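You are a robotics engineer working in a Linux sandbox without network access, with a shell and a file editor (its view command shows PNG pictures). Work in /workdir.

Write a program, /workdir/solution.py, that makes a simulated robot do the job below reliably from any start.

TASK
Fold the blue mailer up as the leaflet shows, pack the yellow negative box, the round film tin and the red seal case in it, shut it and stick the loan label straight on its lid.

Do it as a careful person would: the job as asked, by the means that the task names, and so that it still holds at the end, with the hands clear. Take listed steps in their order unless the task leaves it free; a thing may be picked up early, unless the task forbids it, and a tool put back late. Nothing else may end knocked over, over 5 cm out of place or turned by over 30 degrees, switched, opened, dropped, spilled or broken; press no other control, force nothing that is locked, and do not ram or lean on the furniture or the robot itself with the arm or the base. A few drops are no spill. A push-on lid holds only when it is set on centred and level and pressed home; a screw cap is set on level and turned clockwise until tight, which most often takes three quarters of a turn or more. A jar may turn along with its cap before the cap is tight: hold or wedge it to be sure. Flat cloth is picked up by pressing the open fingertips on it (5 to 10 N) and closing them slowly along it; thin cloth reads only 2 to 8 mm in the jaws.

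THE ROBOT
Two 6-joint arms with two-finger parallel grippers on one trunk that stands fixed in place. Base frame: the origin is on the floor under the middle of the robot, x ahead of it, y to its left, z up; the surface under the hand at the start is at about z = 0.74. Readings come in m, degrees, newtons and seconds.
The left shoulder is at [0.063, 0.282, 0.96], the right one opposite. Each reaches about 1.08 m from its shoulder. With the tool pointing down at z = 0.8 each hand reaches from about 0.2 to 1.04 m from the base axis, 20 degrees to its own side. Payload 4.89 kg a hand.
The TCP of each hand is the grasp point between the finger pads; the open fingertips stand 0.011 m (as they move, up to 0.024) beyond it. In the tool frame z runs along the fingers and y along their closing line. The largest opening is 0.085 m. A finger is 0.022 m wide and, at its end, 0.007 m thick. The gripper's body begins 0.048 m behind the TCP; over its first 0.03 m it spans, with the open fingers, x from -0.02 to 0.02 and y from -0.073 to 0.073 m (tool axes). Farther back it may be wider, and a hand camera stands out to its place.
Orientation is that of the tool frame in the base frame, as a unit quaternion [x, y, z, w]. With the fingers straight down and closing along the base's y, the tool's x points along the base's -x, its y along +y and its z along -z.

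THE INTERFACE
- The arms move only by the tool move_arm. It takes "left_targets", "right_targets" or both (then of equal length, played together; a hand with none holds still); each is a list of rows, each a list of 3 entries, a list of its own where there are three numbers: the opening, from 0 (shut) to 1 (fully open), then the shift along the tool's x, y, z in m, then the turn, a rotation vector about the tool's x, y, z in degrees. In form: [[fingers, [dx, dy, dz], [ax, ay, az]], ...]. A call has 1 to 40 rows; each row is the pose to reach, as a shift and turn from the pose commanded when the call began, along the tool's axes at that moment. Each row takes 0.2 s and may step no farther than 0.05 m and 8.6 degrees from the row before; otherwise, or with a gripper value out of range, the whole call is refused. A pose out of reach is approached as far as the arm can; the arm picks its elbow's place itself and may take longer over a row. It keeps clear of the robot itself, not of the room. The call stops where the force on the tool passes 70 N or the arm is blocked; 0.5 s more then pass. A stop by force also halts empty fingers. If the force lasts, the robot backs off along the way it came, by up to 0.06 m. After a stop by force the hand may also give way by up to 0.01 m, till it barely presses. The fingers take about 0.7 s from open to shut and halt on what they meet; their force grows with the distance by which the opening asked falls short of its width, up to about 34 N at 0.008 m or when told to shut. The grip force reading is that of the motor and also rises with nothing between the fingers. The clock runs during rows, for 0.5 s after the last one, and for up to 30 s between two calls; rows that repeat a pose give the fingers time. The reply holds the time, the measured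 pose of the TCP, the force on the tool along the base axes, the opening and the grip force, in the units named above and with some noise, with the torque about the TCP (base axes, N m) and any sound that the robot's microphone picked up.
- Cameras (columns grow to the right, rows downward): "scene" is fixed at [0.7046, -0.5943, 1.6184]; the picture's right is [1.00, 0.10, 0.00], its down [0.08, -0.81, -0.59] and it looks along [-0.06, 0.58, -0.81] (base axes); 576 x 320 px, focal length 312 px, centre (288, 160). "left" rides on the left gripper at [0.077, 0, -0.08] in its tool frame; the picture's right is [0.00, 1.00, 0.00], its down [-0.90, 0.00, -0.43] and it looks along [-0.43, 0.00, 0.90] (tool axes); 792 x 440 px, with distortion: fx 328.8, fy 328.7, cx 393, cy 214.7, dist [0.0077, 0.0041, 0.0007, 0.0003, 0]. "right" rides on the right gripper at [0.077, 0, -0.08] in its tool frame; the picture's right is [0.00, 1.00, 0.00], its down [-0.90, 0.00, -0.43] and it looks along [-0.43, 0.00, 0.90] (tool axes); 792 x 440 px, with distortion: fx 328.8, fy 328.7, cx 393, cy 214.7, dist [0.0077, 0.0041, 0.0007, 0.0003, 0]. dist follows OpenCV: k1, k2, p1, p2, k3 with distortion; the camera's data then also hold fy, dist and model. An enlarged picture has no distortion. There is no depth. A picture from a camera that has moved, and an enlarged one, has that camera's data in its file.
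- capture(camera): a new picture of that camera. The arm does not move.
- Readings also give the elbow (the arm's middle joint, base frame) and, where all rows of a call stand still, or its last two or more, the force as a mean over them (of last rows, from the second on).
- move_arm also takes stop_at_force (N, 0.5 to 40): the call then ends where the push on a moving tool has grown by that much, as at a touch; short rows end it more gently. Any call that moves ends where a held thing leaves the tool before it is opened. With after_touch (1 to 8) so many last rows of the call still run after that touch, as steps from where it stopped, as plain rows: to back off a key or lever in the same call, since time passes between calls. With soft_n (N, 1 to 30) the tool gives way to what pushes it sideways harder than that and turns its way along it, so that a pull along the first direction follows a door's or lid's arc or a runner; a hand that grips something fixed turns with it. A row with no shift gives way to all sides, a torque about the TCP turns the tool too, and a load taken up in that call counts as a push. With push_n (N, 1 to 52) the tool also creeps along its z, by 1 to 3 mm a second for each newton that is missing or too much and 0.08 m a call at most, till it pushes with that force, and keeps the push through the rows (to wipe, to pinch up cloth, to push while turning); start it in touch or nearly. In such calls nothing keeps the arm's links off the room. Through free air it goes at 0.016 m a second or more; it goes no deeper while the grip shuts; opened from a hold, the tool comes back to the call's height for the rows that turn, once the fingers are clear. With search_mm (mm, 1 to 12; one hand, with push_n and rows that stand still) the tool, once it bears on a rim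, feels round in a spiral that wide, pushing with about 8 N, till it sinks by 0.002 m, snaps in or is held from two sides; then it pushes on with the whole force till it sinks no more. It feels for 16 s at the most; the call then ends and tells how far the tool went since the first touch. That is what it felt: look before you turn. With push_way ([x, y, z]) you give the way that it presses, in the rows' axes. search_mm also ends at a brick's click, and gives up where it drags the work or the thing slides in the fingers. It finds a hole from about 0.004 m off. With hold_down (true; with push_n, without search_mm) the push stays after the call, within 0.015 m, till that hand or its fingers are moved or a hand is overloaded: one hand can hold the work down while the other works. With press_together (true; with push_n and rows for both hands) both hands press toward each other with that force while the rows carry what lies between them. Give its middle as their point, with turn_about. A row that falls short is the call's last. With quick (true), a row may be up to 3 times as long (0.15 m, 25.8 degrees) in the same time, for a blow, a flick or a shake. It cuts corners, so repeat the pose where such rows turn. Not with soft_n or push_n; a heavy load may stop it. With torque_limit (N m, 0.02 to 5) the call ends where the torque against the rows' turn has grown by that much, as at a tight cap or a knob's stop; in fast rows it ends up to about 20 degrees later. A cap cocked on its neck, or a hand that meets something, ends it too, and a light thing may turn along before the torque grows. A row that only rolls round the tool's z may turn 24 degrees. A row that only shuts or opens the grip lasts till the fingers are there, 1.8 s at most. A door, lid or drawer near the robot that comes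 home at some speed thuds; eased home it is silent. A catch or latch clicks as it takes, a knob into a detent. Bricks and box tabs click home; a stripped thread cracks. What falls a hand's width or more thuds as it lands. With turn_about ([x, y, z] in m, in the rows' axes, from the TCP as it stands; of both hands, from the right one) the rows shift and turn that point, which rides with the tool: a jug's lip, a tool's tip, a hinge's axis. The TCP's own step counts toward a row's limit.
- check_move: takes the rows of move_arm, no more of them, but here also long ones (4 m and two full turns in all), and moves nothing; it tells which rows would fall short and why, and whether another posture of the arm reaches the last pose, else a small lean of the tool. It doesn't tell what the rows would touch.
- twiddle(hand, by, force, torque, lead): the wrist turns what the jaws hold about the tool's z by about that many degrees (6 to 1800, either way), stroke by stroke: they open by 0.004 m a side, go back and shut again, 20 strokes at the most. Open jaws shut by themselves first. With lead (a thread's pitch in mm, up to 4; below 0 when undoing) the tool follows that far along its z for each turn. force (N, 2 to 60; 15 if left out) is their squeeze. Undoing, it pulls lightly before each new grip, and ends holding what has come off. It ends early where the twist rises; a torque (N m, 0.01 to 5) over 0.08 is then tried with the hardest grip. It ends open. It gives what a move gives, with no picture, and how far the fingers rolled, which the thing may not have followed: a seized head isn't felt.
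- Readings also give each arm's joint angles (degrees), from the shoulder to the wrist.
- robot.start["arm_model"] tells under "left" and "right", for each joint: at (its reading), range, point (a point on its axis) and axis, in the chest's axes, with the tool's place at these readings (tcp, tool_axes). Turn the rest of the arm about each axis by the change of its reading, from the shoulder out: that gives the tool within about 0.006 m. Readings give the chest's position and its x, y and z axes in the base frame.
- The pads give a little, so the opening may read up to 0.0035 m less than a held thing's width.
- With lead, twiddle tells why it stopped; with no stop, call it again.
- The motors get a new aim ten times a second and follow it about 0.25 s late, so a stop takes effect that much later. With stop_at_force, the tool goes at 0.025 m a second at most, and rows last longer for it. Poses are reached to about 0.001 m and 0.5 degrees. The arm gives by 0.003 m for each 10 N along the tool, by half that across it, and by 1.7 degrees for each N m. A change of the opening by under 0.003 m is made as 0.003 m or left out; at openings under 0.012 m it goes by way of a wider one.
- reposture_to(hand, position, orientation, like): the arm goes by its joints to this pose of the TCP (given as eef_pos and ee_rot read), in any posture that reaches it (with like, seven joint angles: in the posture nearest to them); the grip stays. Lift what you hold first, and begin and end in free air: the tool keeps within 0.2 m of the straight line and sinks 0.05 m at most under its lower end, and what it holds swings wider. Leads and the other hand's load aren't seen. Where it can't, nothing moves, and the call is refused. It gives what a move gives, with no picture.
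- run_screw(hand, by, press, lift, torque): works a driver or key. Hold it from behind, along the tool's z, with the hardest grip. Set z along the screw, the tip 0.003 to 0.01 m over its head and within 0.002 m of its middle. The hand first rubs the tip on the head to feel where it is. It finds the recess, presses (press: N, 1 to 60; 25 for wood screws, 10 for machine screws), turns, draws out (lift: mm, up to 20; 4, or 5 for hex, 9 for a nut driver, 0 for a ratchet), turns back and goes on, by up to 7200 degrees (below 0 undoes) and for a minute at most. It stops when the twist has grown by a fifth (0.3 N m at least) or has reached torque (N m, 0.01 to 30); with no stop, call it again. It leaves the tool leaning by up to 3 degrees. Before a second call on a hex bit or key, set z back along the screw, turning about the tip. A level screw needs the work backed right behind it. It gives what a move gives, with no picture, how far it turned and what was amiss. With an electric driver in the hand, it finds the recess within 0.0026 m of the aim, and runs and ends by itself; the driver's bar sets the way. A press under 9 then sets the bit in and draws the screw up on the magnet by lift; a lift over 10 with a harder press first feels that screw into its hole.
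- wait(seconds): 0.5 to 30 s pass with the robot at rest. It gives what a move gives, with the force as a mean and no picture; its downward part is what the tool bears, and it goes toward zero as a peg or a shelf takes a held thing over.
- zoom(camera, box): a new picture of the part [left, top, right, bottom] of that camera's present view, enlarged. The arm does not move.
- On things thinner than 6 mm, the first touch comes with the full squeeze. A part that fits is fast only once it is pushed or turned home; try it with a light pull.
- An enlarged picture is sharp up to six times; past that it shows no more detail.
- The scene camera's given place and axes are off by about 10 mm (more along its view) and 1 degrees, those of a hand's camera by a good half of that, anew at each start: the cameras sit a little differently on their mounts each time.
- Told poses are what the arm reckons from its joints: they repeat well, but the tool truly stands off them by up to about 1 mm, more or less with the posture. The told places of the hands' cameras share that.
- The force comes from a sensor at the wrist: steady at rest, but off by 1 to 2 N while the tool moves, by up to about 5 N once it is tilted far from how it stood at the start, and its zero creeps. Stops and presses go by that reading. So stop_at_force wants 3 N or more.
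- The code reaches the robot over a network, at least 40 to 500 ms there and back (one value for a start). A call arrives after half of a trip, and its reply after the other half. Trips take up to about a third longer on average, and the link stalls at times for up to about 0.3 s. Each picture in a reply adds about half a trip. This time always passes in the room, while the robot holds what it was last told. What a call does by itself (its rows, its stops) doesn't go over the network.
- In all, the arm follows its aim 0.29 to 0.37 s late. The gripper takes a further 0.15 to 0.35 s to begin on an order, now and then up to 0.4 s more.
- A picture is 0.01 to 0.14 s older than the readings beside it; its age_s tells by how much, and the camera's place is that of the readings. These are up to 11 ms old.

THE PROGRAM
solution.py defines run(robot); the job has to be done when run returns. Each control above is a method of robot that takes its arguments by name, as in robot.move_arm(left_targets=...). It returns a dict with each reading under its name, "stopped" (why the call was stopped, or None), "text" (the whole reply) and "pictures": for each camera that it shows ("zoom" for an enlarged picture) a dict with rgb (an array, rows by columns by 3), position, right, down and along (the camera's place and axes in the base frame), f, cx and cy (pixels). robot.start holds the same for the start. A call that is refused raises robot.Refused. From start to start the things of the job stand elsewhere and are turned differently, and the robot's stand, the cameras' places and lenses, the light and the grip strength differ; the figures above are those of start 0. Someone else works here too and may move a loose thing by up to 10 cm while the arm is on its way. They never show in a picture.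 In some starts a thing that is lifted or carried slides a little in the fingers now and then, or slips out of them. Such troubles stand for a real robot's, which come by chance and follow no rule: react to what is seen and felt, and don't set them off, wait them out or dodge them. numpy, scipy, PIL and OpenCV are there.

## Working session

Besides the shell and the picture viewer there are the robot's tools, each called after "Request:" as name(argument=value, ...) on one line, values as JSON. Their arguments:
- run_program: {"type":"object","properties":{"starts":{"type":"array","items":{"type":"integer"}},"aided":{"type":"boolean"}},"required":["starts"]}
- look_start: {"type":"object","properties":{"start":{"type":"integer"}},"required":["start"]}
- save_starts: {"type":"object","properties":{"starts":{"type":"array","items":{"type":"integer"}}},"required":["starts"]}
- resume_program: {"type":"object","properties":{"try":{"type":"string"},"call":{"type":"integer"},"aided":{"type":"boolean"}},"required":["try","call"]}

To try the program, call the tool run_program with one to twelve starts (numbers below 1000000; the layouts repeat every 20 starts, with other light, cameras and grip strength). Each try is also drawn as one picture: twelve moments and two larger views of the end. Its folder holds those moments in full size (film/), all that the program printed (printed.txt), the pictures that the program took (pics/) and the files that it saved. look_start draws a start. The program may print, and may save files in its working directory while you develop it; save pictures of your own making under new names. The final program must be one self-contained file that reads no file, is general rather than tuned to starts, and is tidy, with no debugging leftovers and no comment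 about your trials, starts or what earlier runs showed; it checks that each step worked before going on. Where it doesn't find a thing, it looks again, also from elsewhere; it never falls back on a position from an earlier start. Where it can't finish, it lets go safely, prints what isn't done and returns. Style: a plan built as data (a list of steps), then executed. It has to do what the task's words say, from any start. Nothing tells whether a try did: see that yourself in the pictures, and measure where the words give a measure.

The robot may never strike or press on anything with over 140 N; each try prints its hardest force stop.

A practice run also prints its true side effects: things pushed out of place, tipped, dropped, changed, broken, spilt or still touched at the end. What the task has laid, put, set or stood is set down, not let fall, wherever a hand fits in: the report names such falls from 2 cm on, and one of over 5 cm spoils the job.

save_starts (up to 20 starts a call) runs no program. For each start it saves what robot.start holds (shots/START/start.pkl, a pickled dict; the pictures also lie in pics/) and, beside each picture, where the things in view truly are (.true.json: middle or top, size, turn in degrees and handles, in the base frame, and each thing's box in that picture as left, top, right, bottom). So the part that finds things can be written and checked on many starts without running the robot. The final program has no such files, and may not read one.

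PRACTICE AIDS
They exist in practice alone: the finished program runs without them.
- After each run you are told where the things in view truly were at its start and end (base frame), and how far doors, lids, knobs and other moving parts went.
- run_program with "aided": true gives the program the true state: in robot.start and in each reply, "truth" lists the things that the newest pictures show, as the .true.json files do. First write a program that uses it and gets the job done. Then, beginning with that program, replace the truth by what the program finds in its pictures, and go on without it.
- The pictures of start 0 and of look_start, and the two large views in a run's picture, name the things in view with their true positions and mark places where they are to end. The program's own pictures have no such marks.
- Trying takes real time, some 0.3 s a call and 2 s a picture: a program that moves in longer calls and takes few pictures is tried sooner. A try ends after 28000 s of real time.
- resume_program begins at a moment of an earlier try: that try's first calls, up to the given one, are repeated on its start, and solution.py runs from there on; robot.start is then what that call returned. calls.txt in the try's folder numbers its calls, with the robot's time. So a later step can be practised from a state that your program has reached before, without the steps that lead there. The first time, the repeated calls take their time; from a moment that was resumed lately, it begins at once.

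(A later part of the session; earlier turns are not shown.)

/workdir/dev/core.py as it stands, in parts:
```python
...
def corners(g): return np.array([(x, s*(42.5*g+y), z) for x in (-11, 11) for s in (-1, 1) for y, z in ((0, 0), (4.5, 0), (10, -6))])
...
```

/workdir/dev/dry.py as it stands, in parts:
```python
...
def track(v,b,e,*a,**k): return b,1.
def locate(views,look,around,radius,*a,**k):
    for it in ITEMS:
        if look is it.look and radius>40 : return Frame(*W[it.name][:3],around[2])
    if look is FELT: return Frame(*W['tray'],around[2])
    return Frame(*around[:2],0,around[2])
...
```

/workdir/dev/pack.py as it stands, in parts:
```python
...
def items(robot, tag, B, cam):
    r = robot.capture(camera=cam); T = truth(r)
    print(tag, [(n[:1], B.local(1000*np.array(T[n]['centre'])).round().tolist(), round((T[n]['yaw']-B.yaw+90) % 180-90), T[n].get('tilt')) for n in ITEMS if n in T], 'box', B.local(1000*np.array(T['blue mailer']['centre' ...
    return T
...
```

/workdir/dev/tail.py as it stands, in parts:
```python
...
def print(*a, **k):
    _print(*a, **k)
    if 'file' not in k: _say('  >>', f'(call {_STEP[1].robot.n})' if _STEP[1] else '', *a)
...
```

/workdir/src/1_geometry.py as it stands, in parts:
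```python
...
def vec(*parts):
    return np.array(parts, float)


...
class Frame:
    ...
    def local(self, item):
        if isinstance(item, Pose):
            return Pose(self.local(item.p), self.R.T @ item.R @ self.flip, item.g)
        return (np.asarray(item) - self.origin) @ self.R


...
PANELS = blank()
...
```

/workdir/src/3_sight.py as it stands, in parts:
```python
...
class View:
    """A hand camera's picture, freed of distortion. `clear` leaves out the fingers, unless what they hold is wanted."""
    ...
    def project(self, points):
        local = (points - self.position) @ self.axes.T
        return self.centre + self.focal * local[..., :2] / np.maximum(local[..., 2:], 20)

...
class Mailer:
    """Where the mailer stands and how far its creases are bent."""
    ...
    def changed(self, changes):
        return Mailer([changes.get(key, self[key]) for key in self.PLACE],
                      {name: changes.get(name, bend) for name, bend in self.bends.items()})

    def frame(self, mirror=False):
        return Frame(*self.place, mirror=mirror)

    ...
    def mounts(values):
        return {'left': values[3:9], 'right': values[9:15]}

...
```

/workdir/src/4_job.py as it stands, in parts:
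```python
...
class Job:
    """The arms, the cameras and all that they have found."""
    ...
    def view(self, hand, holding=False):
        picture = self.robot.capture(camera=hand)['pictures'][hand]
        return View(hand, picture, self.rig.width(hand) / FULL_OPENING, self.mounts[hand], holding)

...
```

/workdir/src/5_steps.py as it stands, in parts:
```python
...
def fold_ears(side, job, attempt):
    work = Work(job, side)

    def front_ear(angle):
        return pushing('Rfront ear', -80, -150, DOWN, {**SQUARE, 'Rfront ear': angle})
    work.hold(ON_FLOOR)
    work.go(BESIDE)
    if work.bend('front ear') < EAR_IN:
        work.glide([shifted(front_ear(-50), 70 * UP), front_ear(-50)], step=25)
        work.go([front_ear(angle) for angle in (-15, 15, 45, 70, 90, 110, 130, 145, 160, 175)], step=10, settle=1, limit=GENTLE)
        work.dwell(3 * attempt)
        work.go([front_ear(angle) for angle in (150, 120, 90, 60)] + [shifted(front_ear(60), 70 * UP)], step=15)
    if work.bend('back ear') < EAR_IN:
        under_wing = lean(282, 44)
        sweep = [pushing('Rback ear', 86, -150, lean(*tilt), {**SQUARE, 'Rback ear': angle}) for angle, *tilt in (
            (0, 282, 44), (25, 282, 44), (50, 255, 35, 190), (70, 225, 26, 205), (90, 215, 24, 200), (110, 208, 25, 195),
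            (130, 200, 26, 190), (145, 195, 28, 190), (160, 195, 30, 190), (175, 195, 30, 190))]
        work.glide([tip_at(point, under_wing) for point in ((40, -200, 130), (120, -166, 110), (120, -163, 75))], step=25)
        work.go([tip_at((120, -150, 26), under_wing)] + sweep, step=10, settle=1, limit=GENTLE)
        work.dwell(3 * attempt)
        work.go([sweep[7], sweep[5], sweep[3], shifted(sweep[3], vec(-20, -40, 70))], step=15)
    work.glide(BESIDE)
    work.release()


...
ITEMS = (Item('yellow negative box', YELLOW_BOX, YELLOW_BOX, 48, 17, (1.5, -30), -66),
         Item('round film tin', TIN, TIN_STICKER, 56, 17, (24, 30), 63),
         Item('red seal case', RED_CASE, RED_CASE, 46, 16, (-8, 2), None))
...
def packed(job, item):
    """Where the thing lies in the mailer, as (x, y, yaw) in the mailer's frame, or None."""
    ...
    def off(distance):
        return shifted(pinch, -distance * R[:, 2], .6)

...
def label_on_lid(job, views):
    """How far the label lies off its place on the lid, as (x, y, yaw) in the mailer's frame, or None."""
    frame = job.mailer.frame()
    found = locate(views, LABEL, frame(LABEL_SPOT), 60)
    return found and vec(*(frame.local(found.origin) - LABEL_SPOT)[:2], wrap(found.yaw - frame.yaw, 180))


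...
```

View /workdir/view/a.png

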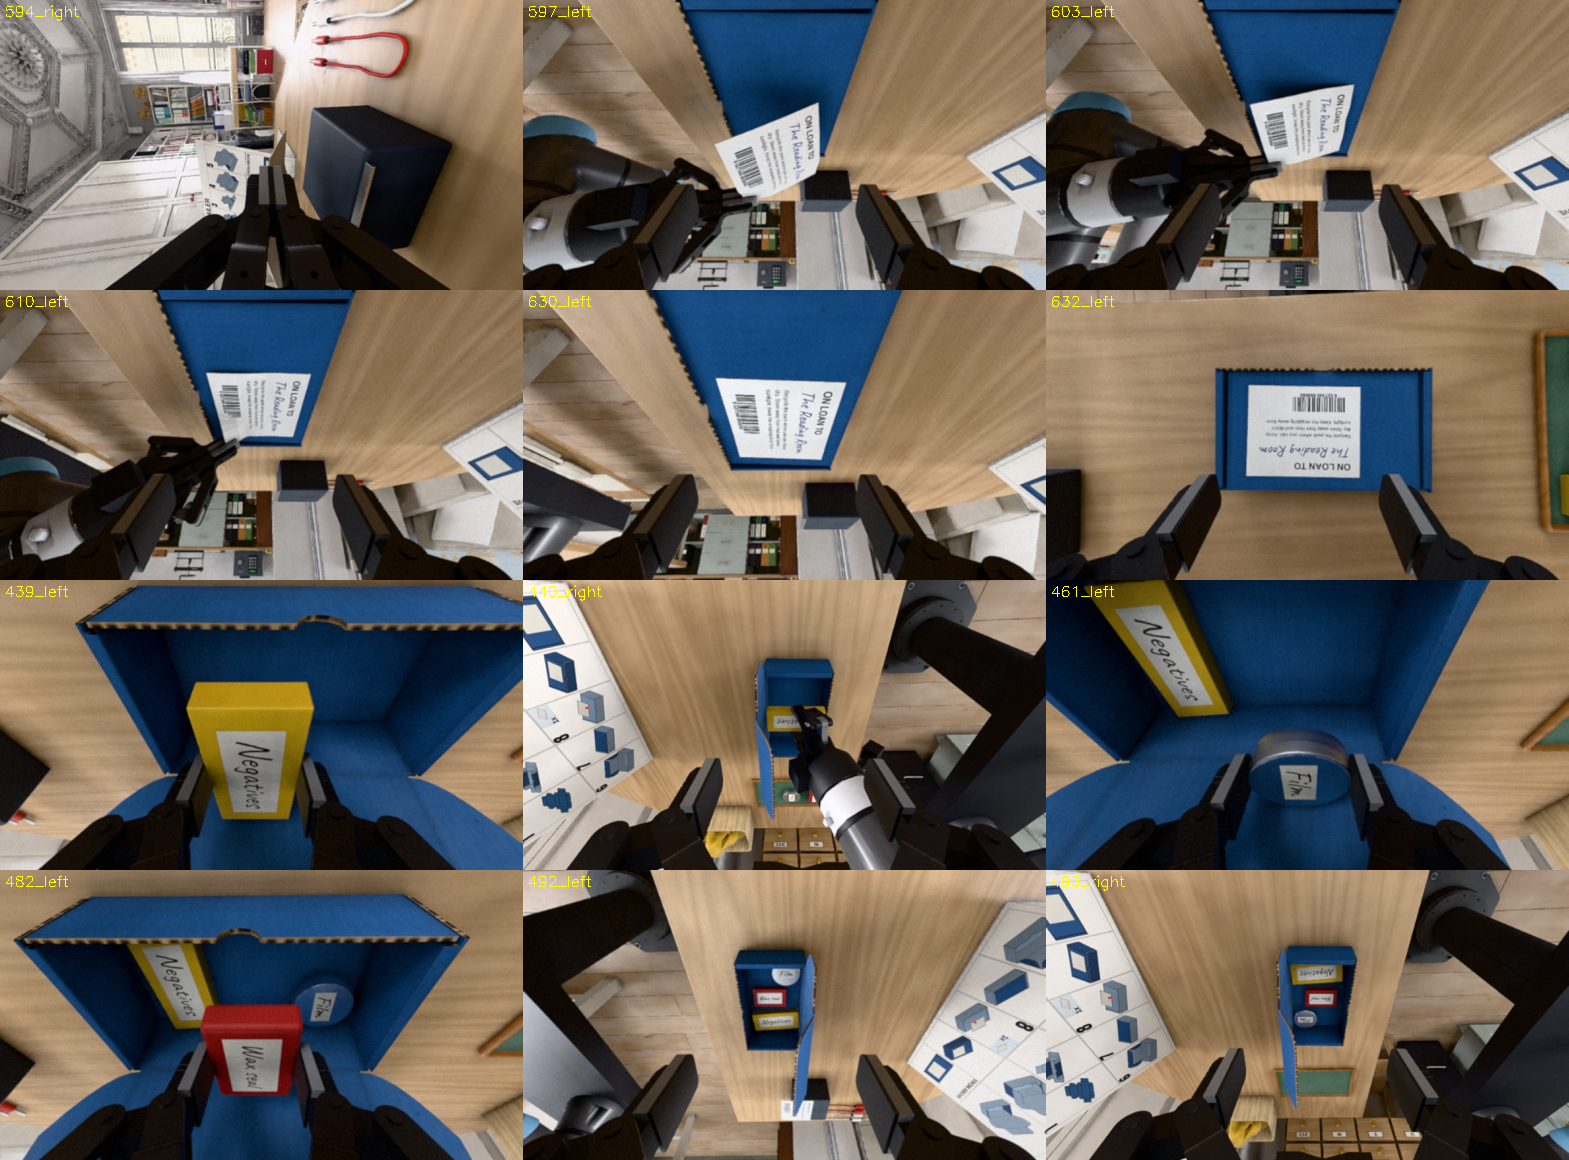

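```bash
cd /workdir; cat > dev/off.py <<'E'
import sys, glob, json, pickle, time
exec(''.join(open(f).read() for f in sorted(glob.glob('/workdir/src/[1-6]_*.py'))))
np.set_printoptions(precision=1,suppress=True,linewidth=200)
def load(d): return pickle.load(open(glob.glob(f'/workdir/runs/{d}*')[0]+'/log.pkl','rb'))
M6={'left': vec(4.3, 0.6, 0.8, 0.1, 0.6, 0.1), 'right': vec( -6.5,  -0.2, -18.1,   0.6,   0.3,   0.3)}
def pv(run,name,opening=1,holding=False,mounts=M6):
    f=glob.glob(f'/workdir/runs/{run}*/pics/{name}*.png')[0]; p=json.load(open(f[:-4]+'.json')); p['rgb']=cv2.imread(f)[...,::-1]
    hand='left' if 'left' in f else 'right'
    return View(hand,p,opening,mounts[hand],holding)
def lv(e):
    p=dict(e['pic']); p['rgb']=cv2.imdecode(e['jpg'],1); v=View(e['hand'],p,e['opening'],e['mount'],*e['a'],**e['k']); v.n=e['n']; v.truth=e['truth']; return v
def overlay(view,solids,marks=()):
    im=np.ascontiguousarray(np.uint8(view.rgb)[...,::-1])
    for prism,R,t in solids:
        px=np.int32(view.project(prism.corners[:prism.sides]@R.T+t)*8); cv2.polylines(im,[px],True,(0,255,255),1,cv2.LINE_AA,3)
    return im
def fr(f): return f and (f.origin.round(1).tolist(),round(float(f.yaw),1))
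E
cat > /tmp/t.py <<'E'
exec(open('/workdir/dev/off.py').read())
B={n:0. for n in PANELS if n!='floor'}; B.update(front=88,back=88,lid=2,flap=26)
for s in 'LR': B.update({s+'outer':90,s+'top':88,s+'inner':92,s+'front ear':90,s+'back ear':90})
job=Job.__new__(Job); m=Mailer((630,-53,-2),B)
job.views=[pv('032','492'),pv('032','493')]
t=time.time(); job.mailer,fit=track(job.views,m,{}); print(job.mailer.place,fit,{k:round(v) for k,v in job.mailer.bends.items()},time.time()-t)
_m=match
def match(*a):
    r=_m(*a); print('     match',r); return r
for it in ITEMS: t=time.time(); print(it.name,packed(job,it),time.time()-t)
job.views=[pv('032','428'),pv('032','429')]; job.mailer,fit=track(job.views,m,{}); print('empty',job.mailer.place,fit)
for it in ITEMS: print(it.name,packed(job,it))
for n,r,it,tr in (('439','440',0,(3,-31)),('461','462',1,(26,30)),('482','483',2,(-8,1))):
    mm,fit=track([pv('032',r)],m,{}); it=ITEMS[it]; F=m.frame()
    h=locate([pv('032',n,holding=True)],it.packed_look,F(vec(*tr,96+8.5)),30); print(n,mm.place,round(fit,2),h and (F.local(h.origin),h.yaw-F.yaw),tr)
c=m.changed({'lid':91,'flap':89,'Lwing':90,'Rwing':90})
for n in ('597','610','630','632'):
    v=pv('040',n); mm,fit=track([v],c,{}); job.mailer=mm; print(n,mm.place,round(fit,2),round(mm['lid']),label_on_lid(job,[v]))
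E
python3 /tmp/t.py; grep -h "box\|lid" runs/030_start6/printed.txt | tail -2 | cut -c1-200
```

```text
[628.9 -58.   -1.8] 0.9637826961770624 {'front': 89, 'back': 89, 'lid': 0, 'flap': 26, 'Lfront ear': 90, 'Lback ear': 90, 'Louter': 91, 'Ltop': 88, 'Linner': 92, 'Lwing': -1, 'Rfront ear': 90, 'Rback ear': 90, 'Router': 89, 'Rtop': 88, 'Rinner': 92, 'Rwing': -1} 0.6566276550292969
     match (array([ 630.9, -118. ,    5. ]), np.float32(0.6006726))
yellow negative box [  5.1 -59.4   5. ] 0.16638708114624023
     match (array([628.4, -52. ,   0. ]), np.float32(0.5509638))
round film tin [1.5 1.1 0.5] 0.10409879684448242
     match (array([620.9, -52. ,   0. ]), np.float32(0.6183653))
red seal case [-7.4  6.2  0.1] 0.13433194160461426
empty [629.1 -52.5  -2.3] 0.9676113360323887
     match (array([ 669.1, -104.5,   35. ]), np.float32(0.044913065))
yellow negative box None
     match (array([625.1, -10.6,  35. ]), np.float32(0.24950106))
round film tin None
     match (array([681.1, -96.5,  40. ]), np.float32(0.04400102))
red seal case None
     match (array([631.9, -84.1,   0. ]), np.float32(0.7077265))
439 [629.1 -51.9  -2.3] 0.85 (array([  2.9, -30.4, 104.5]), np.float64(0.2503721237393157)) (3, -31)
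     match (array([657. , -23.9,  -5. ]), np.float32(0.73123443))
461 [628.9 -58.9  -1.7] 0.9 (array([ 25.3,  30.4, 104.5]), np.float64(-0.1703160969939912)) (26, 30)
     match (array([616. , -51.7,   0. ]), np.float32(0.5746526))
482 [628.9 -57.7  -1.8] 0.88 (array([ -8.8,   2.1, 104.5]), np.float64(-0.09926297630490177)) (-8, 1)
     match (array([ 629.3, -113.1,    5. ]), np.float32(0.4629507))
597 [627.9 -35.   -1.8] 0.65 91 [  0.9 -59.    8.4]
     match (array([630.1, -75.8,   0. ]), np.float32(0.7714949))
610 [628.7 -53.7  -1.9] 0.86 91 [-0.9 -1.8 -0.7]
     match (array([629.6, -74.1,  -5. ]), np.float32(0.80816203))
630 [628.4 -54.   -2.3] 0.95 91 [ 0.4 -1.  -1.3]
     match (array([630.3, -74.8,  -5. ]), np.float32(0.78181314))
632 [629.  -54.7  -2.2] 0.99 91 [-1.  -1.6 -0.9]
(92, -5, 60) [0.4 0.1 2.9] False   lid 90 flap 90
(94, -5, 60) [-0.1 -0.3  4. ] False   lid 91 flap 88
```

```bash
cd /workdir; ls; wc -l src/*.py dev/*.py; cat src/1_geometry.py src/2_rig.py
```

```text
dev
pics
runs
shots
solution.py
src
start0
view
   219 src/1_geometry.py
   138 src/2_rig.py
   345 src/3_sight.py
   192 src/4_job.py
   459 src/5_steps.py
    92 src/6_plan.py
    17 dev/build.py
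   133 dev/core.py
    96 dev/dry.py
     7 dev/hist.py
    47 dev/label.py
    24 dev/lay.py
    94 dev/lib0.py
    48 dev/lid.py
   120 dev/model.py
    17 dev/mont.py
    17 dev/off.py
    26 dev/pack.py
     8 dev/probe.py
    16 dev/rect.py
    31 dev/srch.py
    27 dev/swept.py
    23 dev/t_cal.py
    24 dev/t_plan.py
    15 dev/t_things.py
   103 dev/tail.py
    12 dev/times.py
   149 dev/walls.py
  2499 total
"""Folds the blue mailer, packs three things in it, shuts it and sticks the loan label on its lid.

Lengths are in mm, angles in degrees, forces in N. The mailer's frame has its origin on the table under the middle of
its floor, X toward the lid, Y to the left and Z up. A pose is that of a hand's TCP, with the opening of its fingers.
"""
import math
import re
from collections import namedtuple
from functools import partial

import cv2
import numpy as np
from scipy.optimize import least_squares
from scipy.spatial.transform import Rotation

# ---------------------------------------------------------------------------------------------------------- geometry

HANDS = ('left', 'right')
TABLE = 740.
FULL_OPENING = 85.
UP = np.array([0., 0., 1.])
DOWN = np.diag([-1., 1., -1.])

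Pose = namedtuple('Pose', 'p R g')


class Hitch(Exception):
    """Something did not go as planned; the step may be tried again after a new look."""


def vec(*parts):
    return np.array(parts, float)


def cos(angle):
    return math.cos(math.radians(angle))


def sin(angle):
    return math.sin(math.radians(angle))


def wrap(angle, period=360):
    return (angle + period / 2) % period - period / 2


def turn_y(angle):
    return np.array([[cos(angle), 0, sin(angle)], [0, 1, 0], [-sin(angle), 0, cos(angle)]])


def turn_z(angle):
    return np.array([[cos(angle), -sin(angle), 0], [sin(angle), cos(angle), 0], [0, 0, 1]])


def lean(toward, by, camera=180):
    """The tool pointing down with its camera on the bearing `camera`, then tipped `by` to the bearing `toward`."""
    return turn_z(toward) @ turn_y(by) @ turn_z(camera - 180 - toward) @ DOWN


def tip_length(g):
    return float(np.interp(g, [0, .25, .5, .75, 1], [23.6, 23.6, 22, 17.6, 10.6]))


def tip_corners(g, sides=(-1, 1)):
    """The corners of the fingertips along the tool's axes, from the point midway between the tips."""
    return np.array([(x, side * (FULL_OPENING / 2 * g + y), z)
                     for x in (-11, 11) for side in sides for y, z in ((0, 0), (4.5, 0), (10, -6))])


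def tip_at(point, R, g=0., across=0.):
    """The pose that brings the point between the fingertips, or one `across` along the closing line, to `point`."""
    return Pose(vec(*point) - R @ vec(0, across, tip_length(g)), R, g)


def pad_at(point, R, g, way):
    """The pose that brings the tip of the pad that lies toward `way` to `point`."""
    return tip_at(point, R, g, np.sign(R[:, 1] @ way) * FULL_OPENING / 2 * g)


def against(point, R, normal=UP, g=0.):
    """The pose in which the fingertips just touch, at `point`, a surface with that normal."""
    return tip_at(vec(*point) + normal * (tip_corners(g) @ R.T @ -normal).max(), R, g)


def one_against(point, R, normal, g, way):
    """Like `against`, for the one finger that lies toward `way`."""
    side = np.sign(R[:, 1] @ way)
    across = side * (FULL_OPENING / 2 * g + 2.25)
    corners = tip_corners(g, [side]) - vec(0, across, 0)
    return tip_at(point + normal * (corners @ R.T @ -normal).max(), R, g, across)


def shifted(pose, by, g=None):
    return Pose(pose.p + by, pose.R, pose.g if g is None else g)


def looking(point, distance, camera=180, slant=0):
    """The pose in which a hand's camera looks at `point` from the bearing `camera`, `slant` off the vertical."""
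    R = turn_z(camera - 180) @ DOWN @ turn_y(25.5 - slant)
    return Pose(vec(*point) - R @ (distance * vec(-.43, 0, .903) + vec(77, 0, -80)), R, 1.)


class Frame:
    """A level frame in the room. With `mirror` its Y runs to the right, so that poses serve for either side."""

    def __init__(self, x, y, yaw, z=TABLE, mirror=False):
        self.origin, self.yaw, self.mirror = vec(x, y, z), yaw, mirror
        self.flip = np.diag([1., -1. if mirror else 1., 1.])
        self.R = turn_z(yaw) @ self.flip

    def __call__(self, item):
        """A point, points, a pose or a list of poses, from this frame into the robot's."""
        if isinstance(item, Pose):
            return Pose(self(item.p), self.R @ item.R @ self.flip, item.g)
        if isinstance(item, list):
            return [self(part) for part in item]
        return self.origin + np.asarray(item) @ self.R.T

    def local(self, item):
        if isinstance(item, Pose):
            return Pose(self.local(item.p), self.R.T @ item.R @ self.flip, item.g)
        return (np.asarray(item) - self.origin) @ self.R


class Prism:
    """A convex outline drawn out from z = 0 to `height`. `bare(a, b)` tells sides that lack the faces' colour."""

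    def __init__(self, outline, height, bare=lambda a, b: False):
        start = np.array(outline, float)
        if cv2.contourArea(np.float32(start), oriented=True) < 0:
            start = start[::-1]
        end = np.roll(start, -1, 0)
        lengths = np.linalg.norm(end - start, axis=1)
        along = np.c_[(end - start) / lengths[:, None], 0 * lengths]
        self.sides = len(start)
        self.corners = np.array([(*point, z) for z in (0, height) for point in start])
        self.normals = np.vstack([np.cross(along, UP), -UP, UP])
        self.offsets = np.r_[(self.normals[:-2, :2] * start).sum(1), 0, height]
        self.coloured = np.array([not bare(a, b) for a, b in zip(start, end)] + [True, True])
        marks = [((*(a + (b - a) * (k + .5) / count), z), way)
                 for a, b, way, count in zip(start, end, along, np.ceil(lengths / 6).astype(int))
                 for k in range(count) for z in (0, height)]
        self.marks, self.tangents = (np.array(part) for part in zip(*marks))


def rectangle(length, width):
    return [(x * length / 2, y * width / 2) for x, y in ((-1, -1), (1, -1), (1, 1), (-1, 1))]


# -------------------------------------------------------------------------------------------------------- the mailer

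BOARD = 3.
RIM = 66.
Panel = namedtuple('Panel', 'parent hinge outward outline')


def blank():
    """The panels of the flat mailer; each hangs by a crease on its parent. L and R name those of the two sides."""
    def both(half):
        return half + [(x, -y) for x, y in half[::-1]]

    panels = {
        'floor': Panel(None, None, None, both([(-61.5, 108.3), (61.5, 108.3)])),
        'front': Panel('floor', (-61.5, 0), (-1, 0), both([(-124.3, 104.7), (-61.5, 104.7)])),
        'back': Panel('floor', (61.5, 0), (1, 0), both([(61.5, 104.7), (124.5, 104.7)])),
        'lid': Panel('back', (124.5, 0), (1, 0), both([(124.5, 97.3), (244, 97.3)])),
        'flap': Panel('lid', (244, 0), (1, 0), both([(244, 92.5), (282, 92.5), (295, 86), (300, 73)]))}
    ear = [(66, 104.7), (66, 159.5), (69, 162.4), (106.5, 162.4), (119.7, 138), (122.4, 104.7)]
    for side, sign in (('L', 1), ('R', -1)):
        for name, parent, outline in (
                ('front ear', 'front', [(-x, y) for x, y in ear]),
                ('back ear', 'back', ear),
                ('outer', 'floor', [(-62.5, 108.3), (-62.5, 171.4), (62.5, 171.4), (62.5, 108.3)]),
                ('top', side + 'outer', [(-58.7, 171.4), (-58.7, 178), (58.7, 178), (58.7, 171.4)]),
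                ('inner', side + 'top', [(-58.4, 178), (-55.8, 239.8), (55.8, 239.8), (58.4, 178)]),
                ('wing', 'lid', [(127, 97.3), (129, 109), (139, 123.5), (157, 139), (178, 151), (218, 151), (237, 97.3)])):
            panels[side + name] = Panel(parent, (0, sign * outline[0][1]), (0, sign), [(x, sign * y) for x, y in outline])
    return panels


PANELS = blank()


def panel_prism(name):
    creases = [panel for other, panel in PANELS.items() if panel.parent and name in (other, panel.parent)]

    def cut(a, b):
        return not any(max(abs((end - crease.hinge) @ crease.outward) for end in (a, b)) < .1 for crease in creases)
    return Prism(PANELS[name].outline, BOARD, cut)


PRISMS = {name: panel_prism(name) for name in PANELS}


def folded(bends, R=np.eye(3), t=np.zeros(3)):
    """Where each panel lies, as (R, t), when the creases are bent by the given angles and the floor lies at (R, t)."""
    places = {'floor': (R, t)}
    for name, (parent, hinge, outward, _) in PANELS.items():
        if parent:
            base, shift = places[parent]
            angle, out, pivot = bends.get(name, 0), vec(*outward, 0), vec(*hinge, BOARD / 2)
            swing = np.outer(UP, out) - np.outer(out, UP)
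            turn = np.eye(3) + sin(angle) * swing + (1 - cos(angle)) * swing @ swing
            places[name] = base @ turn, base @ (pivot - turn @ pivot) + shift
    return places


def spot(name, point, bends):
    """Where a point of the flat blank is once it is folded, and the normal of that panel's outer face."""
    R, t = folded(bends)[name]
    return R @ vec(*point) + t, -R[:, 2]


def pushing(name, x, y, R, bends):
    """The pose in which the shut fingers touch a panel's outer face."""
    point, normal = spot(name, (x, y, 0), bends)
    return against(point, R, normal)


# -------------------------------------------------------------------------------------------------------------- arms

class Rig:
    """Both arms. It keeps each hand's aim, so that paths can be given as poses in the robot's frame."""

    GIVE = 2.3  # N for each mm that an arm gives

    def __init__(self, robot):
        self.robot, self.reply, self.clicked = robot, robot.start, False
        self.aim = {hand: self.measured(hand, min(1., self.width(hand) / FULL_OPENING)) for hand in HANDS}

    def measured(self, hand, g=None):
        return Pose(1000 * vec(*self.reply[hand + '_eef_pos']), Rotation.from_quat(self.reply[hand + '_ee_rot']).as_matrix(),
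                    self.aim[hand].g if g is None else g)

    def width(self, hand):
        return 1000 * self.reply[hand + '_width']

    def grip(self, hand):
        return self.reply[hand + '_grasp_force']

    def rows(self, paths, step):
        """Cuts paths that are played together into rows no longer than `step`; a shorter path waits at its end."""
        rows = {hand: [self.aim[hand]] for hand in paths}
        for k in range(max(map(len, paths.values()))):
            legs = {hand: (rows[hand][-1], path[min(k, len(path) - 1)]) for hand, path in paths.items()}
            spins = {hand: Rotation.from_matrix(a.R.T @ b.R).as_rotvec() for hand, (a, b) in legs.items()}
            count = max(math.ceil(max(np.linalg.norm(b.p - a.p) / step, np.degrees(np.linalg.norm(spins[hand])) / 7.5, .1)
                                  - 1e-6) for hand, (a, b) in legs.items())
            for hand, (a, b) in legs.items():
                rows[hand] += [Pose(a.p + (b.p - a.p) * t, a.R @ Rotation.from_rotvec(spins[hand] * t).as_matrix(), b.g)
                               for t in np.arange(1, count + 1) / count]
        return {hand: poses[1:] for hand, poses in rows.items()}

    def targets(self, hand, poses):
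        origin, axes, _ = self.aim[hand]
        return [[float(g), (axes.T @ (p - origin) / 1000).tolist(), Rotation.from_matrix(axes.T @ R).as_rotvec(True).tolist()]
                for p, R, g in poses]

    def play(self, paths, step=40, settle=0, carrying=False, **options):
        """Moves along the paths; gives None, or why the move was cut short."""
        rows = self.rows({hand: path if isinstance(path, list) else [path] for hand, path in paths.items()}, step)
        rows = {hand: poses + poses[-1:] * settle for hand, poses in rows.items()}
        while any(rows.values()):
            count = 1
            while count < min(40, *map(len, rows.values())) and all(
                    np.trace(self.aim[hand].R.T @ poses[count].R) > -.85 for hand, poses in rows.items()):
                count += 1
            self.reply = self.robot.move_arm(
                **{hand + '_targets': self.targets(hand, poses[:count]) for hand, poses in rows.items()}, **options)
            text = self.reply['text']
            self.clicked |= 'click' in text
            why = self.reply['stopped'] or next((line for line in text.splitlines() if 'out of reach' in line), None)
            for hand, poses in rows.items():
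                self.aim[hand] = self.measured(hand, poses[count - 1].g) if why or 'push_n' in options else poses[count - 1]
            if why and (carrying or 'left the tool' not in why):
                return why
            if why:
                row = int(re.search(r'row (\d+)', why).group(1))
                rows = self.rows({hand: poses[row - 1:] for hand, poses in rows.items()}, step)
            else:
                rows = {hand: poses[count:] for hand, poses in rows.items()}
        return None

    def go(self, paths, limit=None, **how):
        """Moves along the paths, and never pushes harder than `limit`."""
        why = self.play(paths, **how, **({'stop_at_force': limit} if limit else {}))
        if why:
            raise Hitch(why)

    def glide(self, paths, **how):
        """A move that ends in free air, where the hands stand at their aims."""
        self.go(paths, settle=1, **how)
        for hand in paths:
            self.aim[hand] = self.measured(hand)

    def feel(self, hand, way, step=2, force=4, **how):
        """Moves by `way` at most, till the hand touches something; gives its pose there."""
        why = self.play({hand: shifted(self.aim[hand], way)}, step, stop_at_force=force, **how)
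        if not why or 'as much as was asked' not in why:
            raise Hitch(why or 'felt nothing where something should be')
        return self.aim[hand]

    def bear(self, hand, force):
        """Presses down with that force, and keeps it up until the hand is moved."""
        pose = self.aim[hand]
        self.go({hand: pose}, settle=7, push_n=force, push_way=(pose.R.T @ -UP).tolist(), hold_down=True)
        self.aim[hand] = shifted(self.aim[hand], -UP * force / self.GIVE)

    def rise(self, hand, height, step=12, **how):
        self.glide({hand: shifted(self.aim[hand], height * UP)}, step=step, **how)

    def fingers(self, hand, g, **how):
        self.go({hand: self.aim[hand]._replace(g=g)}, settle=3, **how)


class Work:
    """Work at the mailer. Its poses are written for the right hand, with the left one helping; side 'L' mirrors them."""

    def __init__(self, job, side='R'):
        self.job, self.rig, self.side = job, job.rig, side
        self.hand, self.helper = HANDS if side == 'L' else HANDS[::-1]
        self.frame, self.way_out = job.mailer.frame(mirror=side == 'L'), None

    def bend(self, name):
        bends = self.job.mailer.bends
        return bends[name] if name in bends else bends[self.side + name]

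    def paths(self, path, helper):
        return {hand: self.frame(way) for hand, way in ((self.hand, path), (self.helper, helper)) if way is not None}

    def go(self, path=None, helper=None, **how):
        self.rig.go(self.paths(path, helper), **how)

    def glide(self, path=None, helper=None, **how):
        self.rig.glide(self.paths(path, helper), **how)

    def feel(self, way, **how):
        return self.frame.local(self.rig.feel(self.hand, self.frame.R @ way, **how))

    def hold(self, pose, force=30, approach=(-25, 25, 90)):
        """The helper comes down on the mailer at `pose` and holds it there."""
        self.way_out = [shifted(pose, 12 * UP), shifted(pose, vec(*approach))]
        self.glide(helper=self.way_out[1])
        self.job.confirm(self.helper)
        self.glide(helper=[shifted(pose, vec(*approach) * 20 / approach[2]), shifted(pose, 6 * UP)], step=20)
        self.rig.feel(self.helper, -18 * UP)
        self.rig.bear(self.helper, force)

    def dwell(self, seconds):
        """A crease that is held bent for a while springs back less."""
        if seconds:
            self.job.robot.wait(seconds=seconds)

    def release(self):
        self.glide(helper=self.way_out, step=15)
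```

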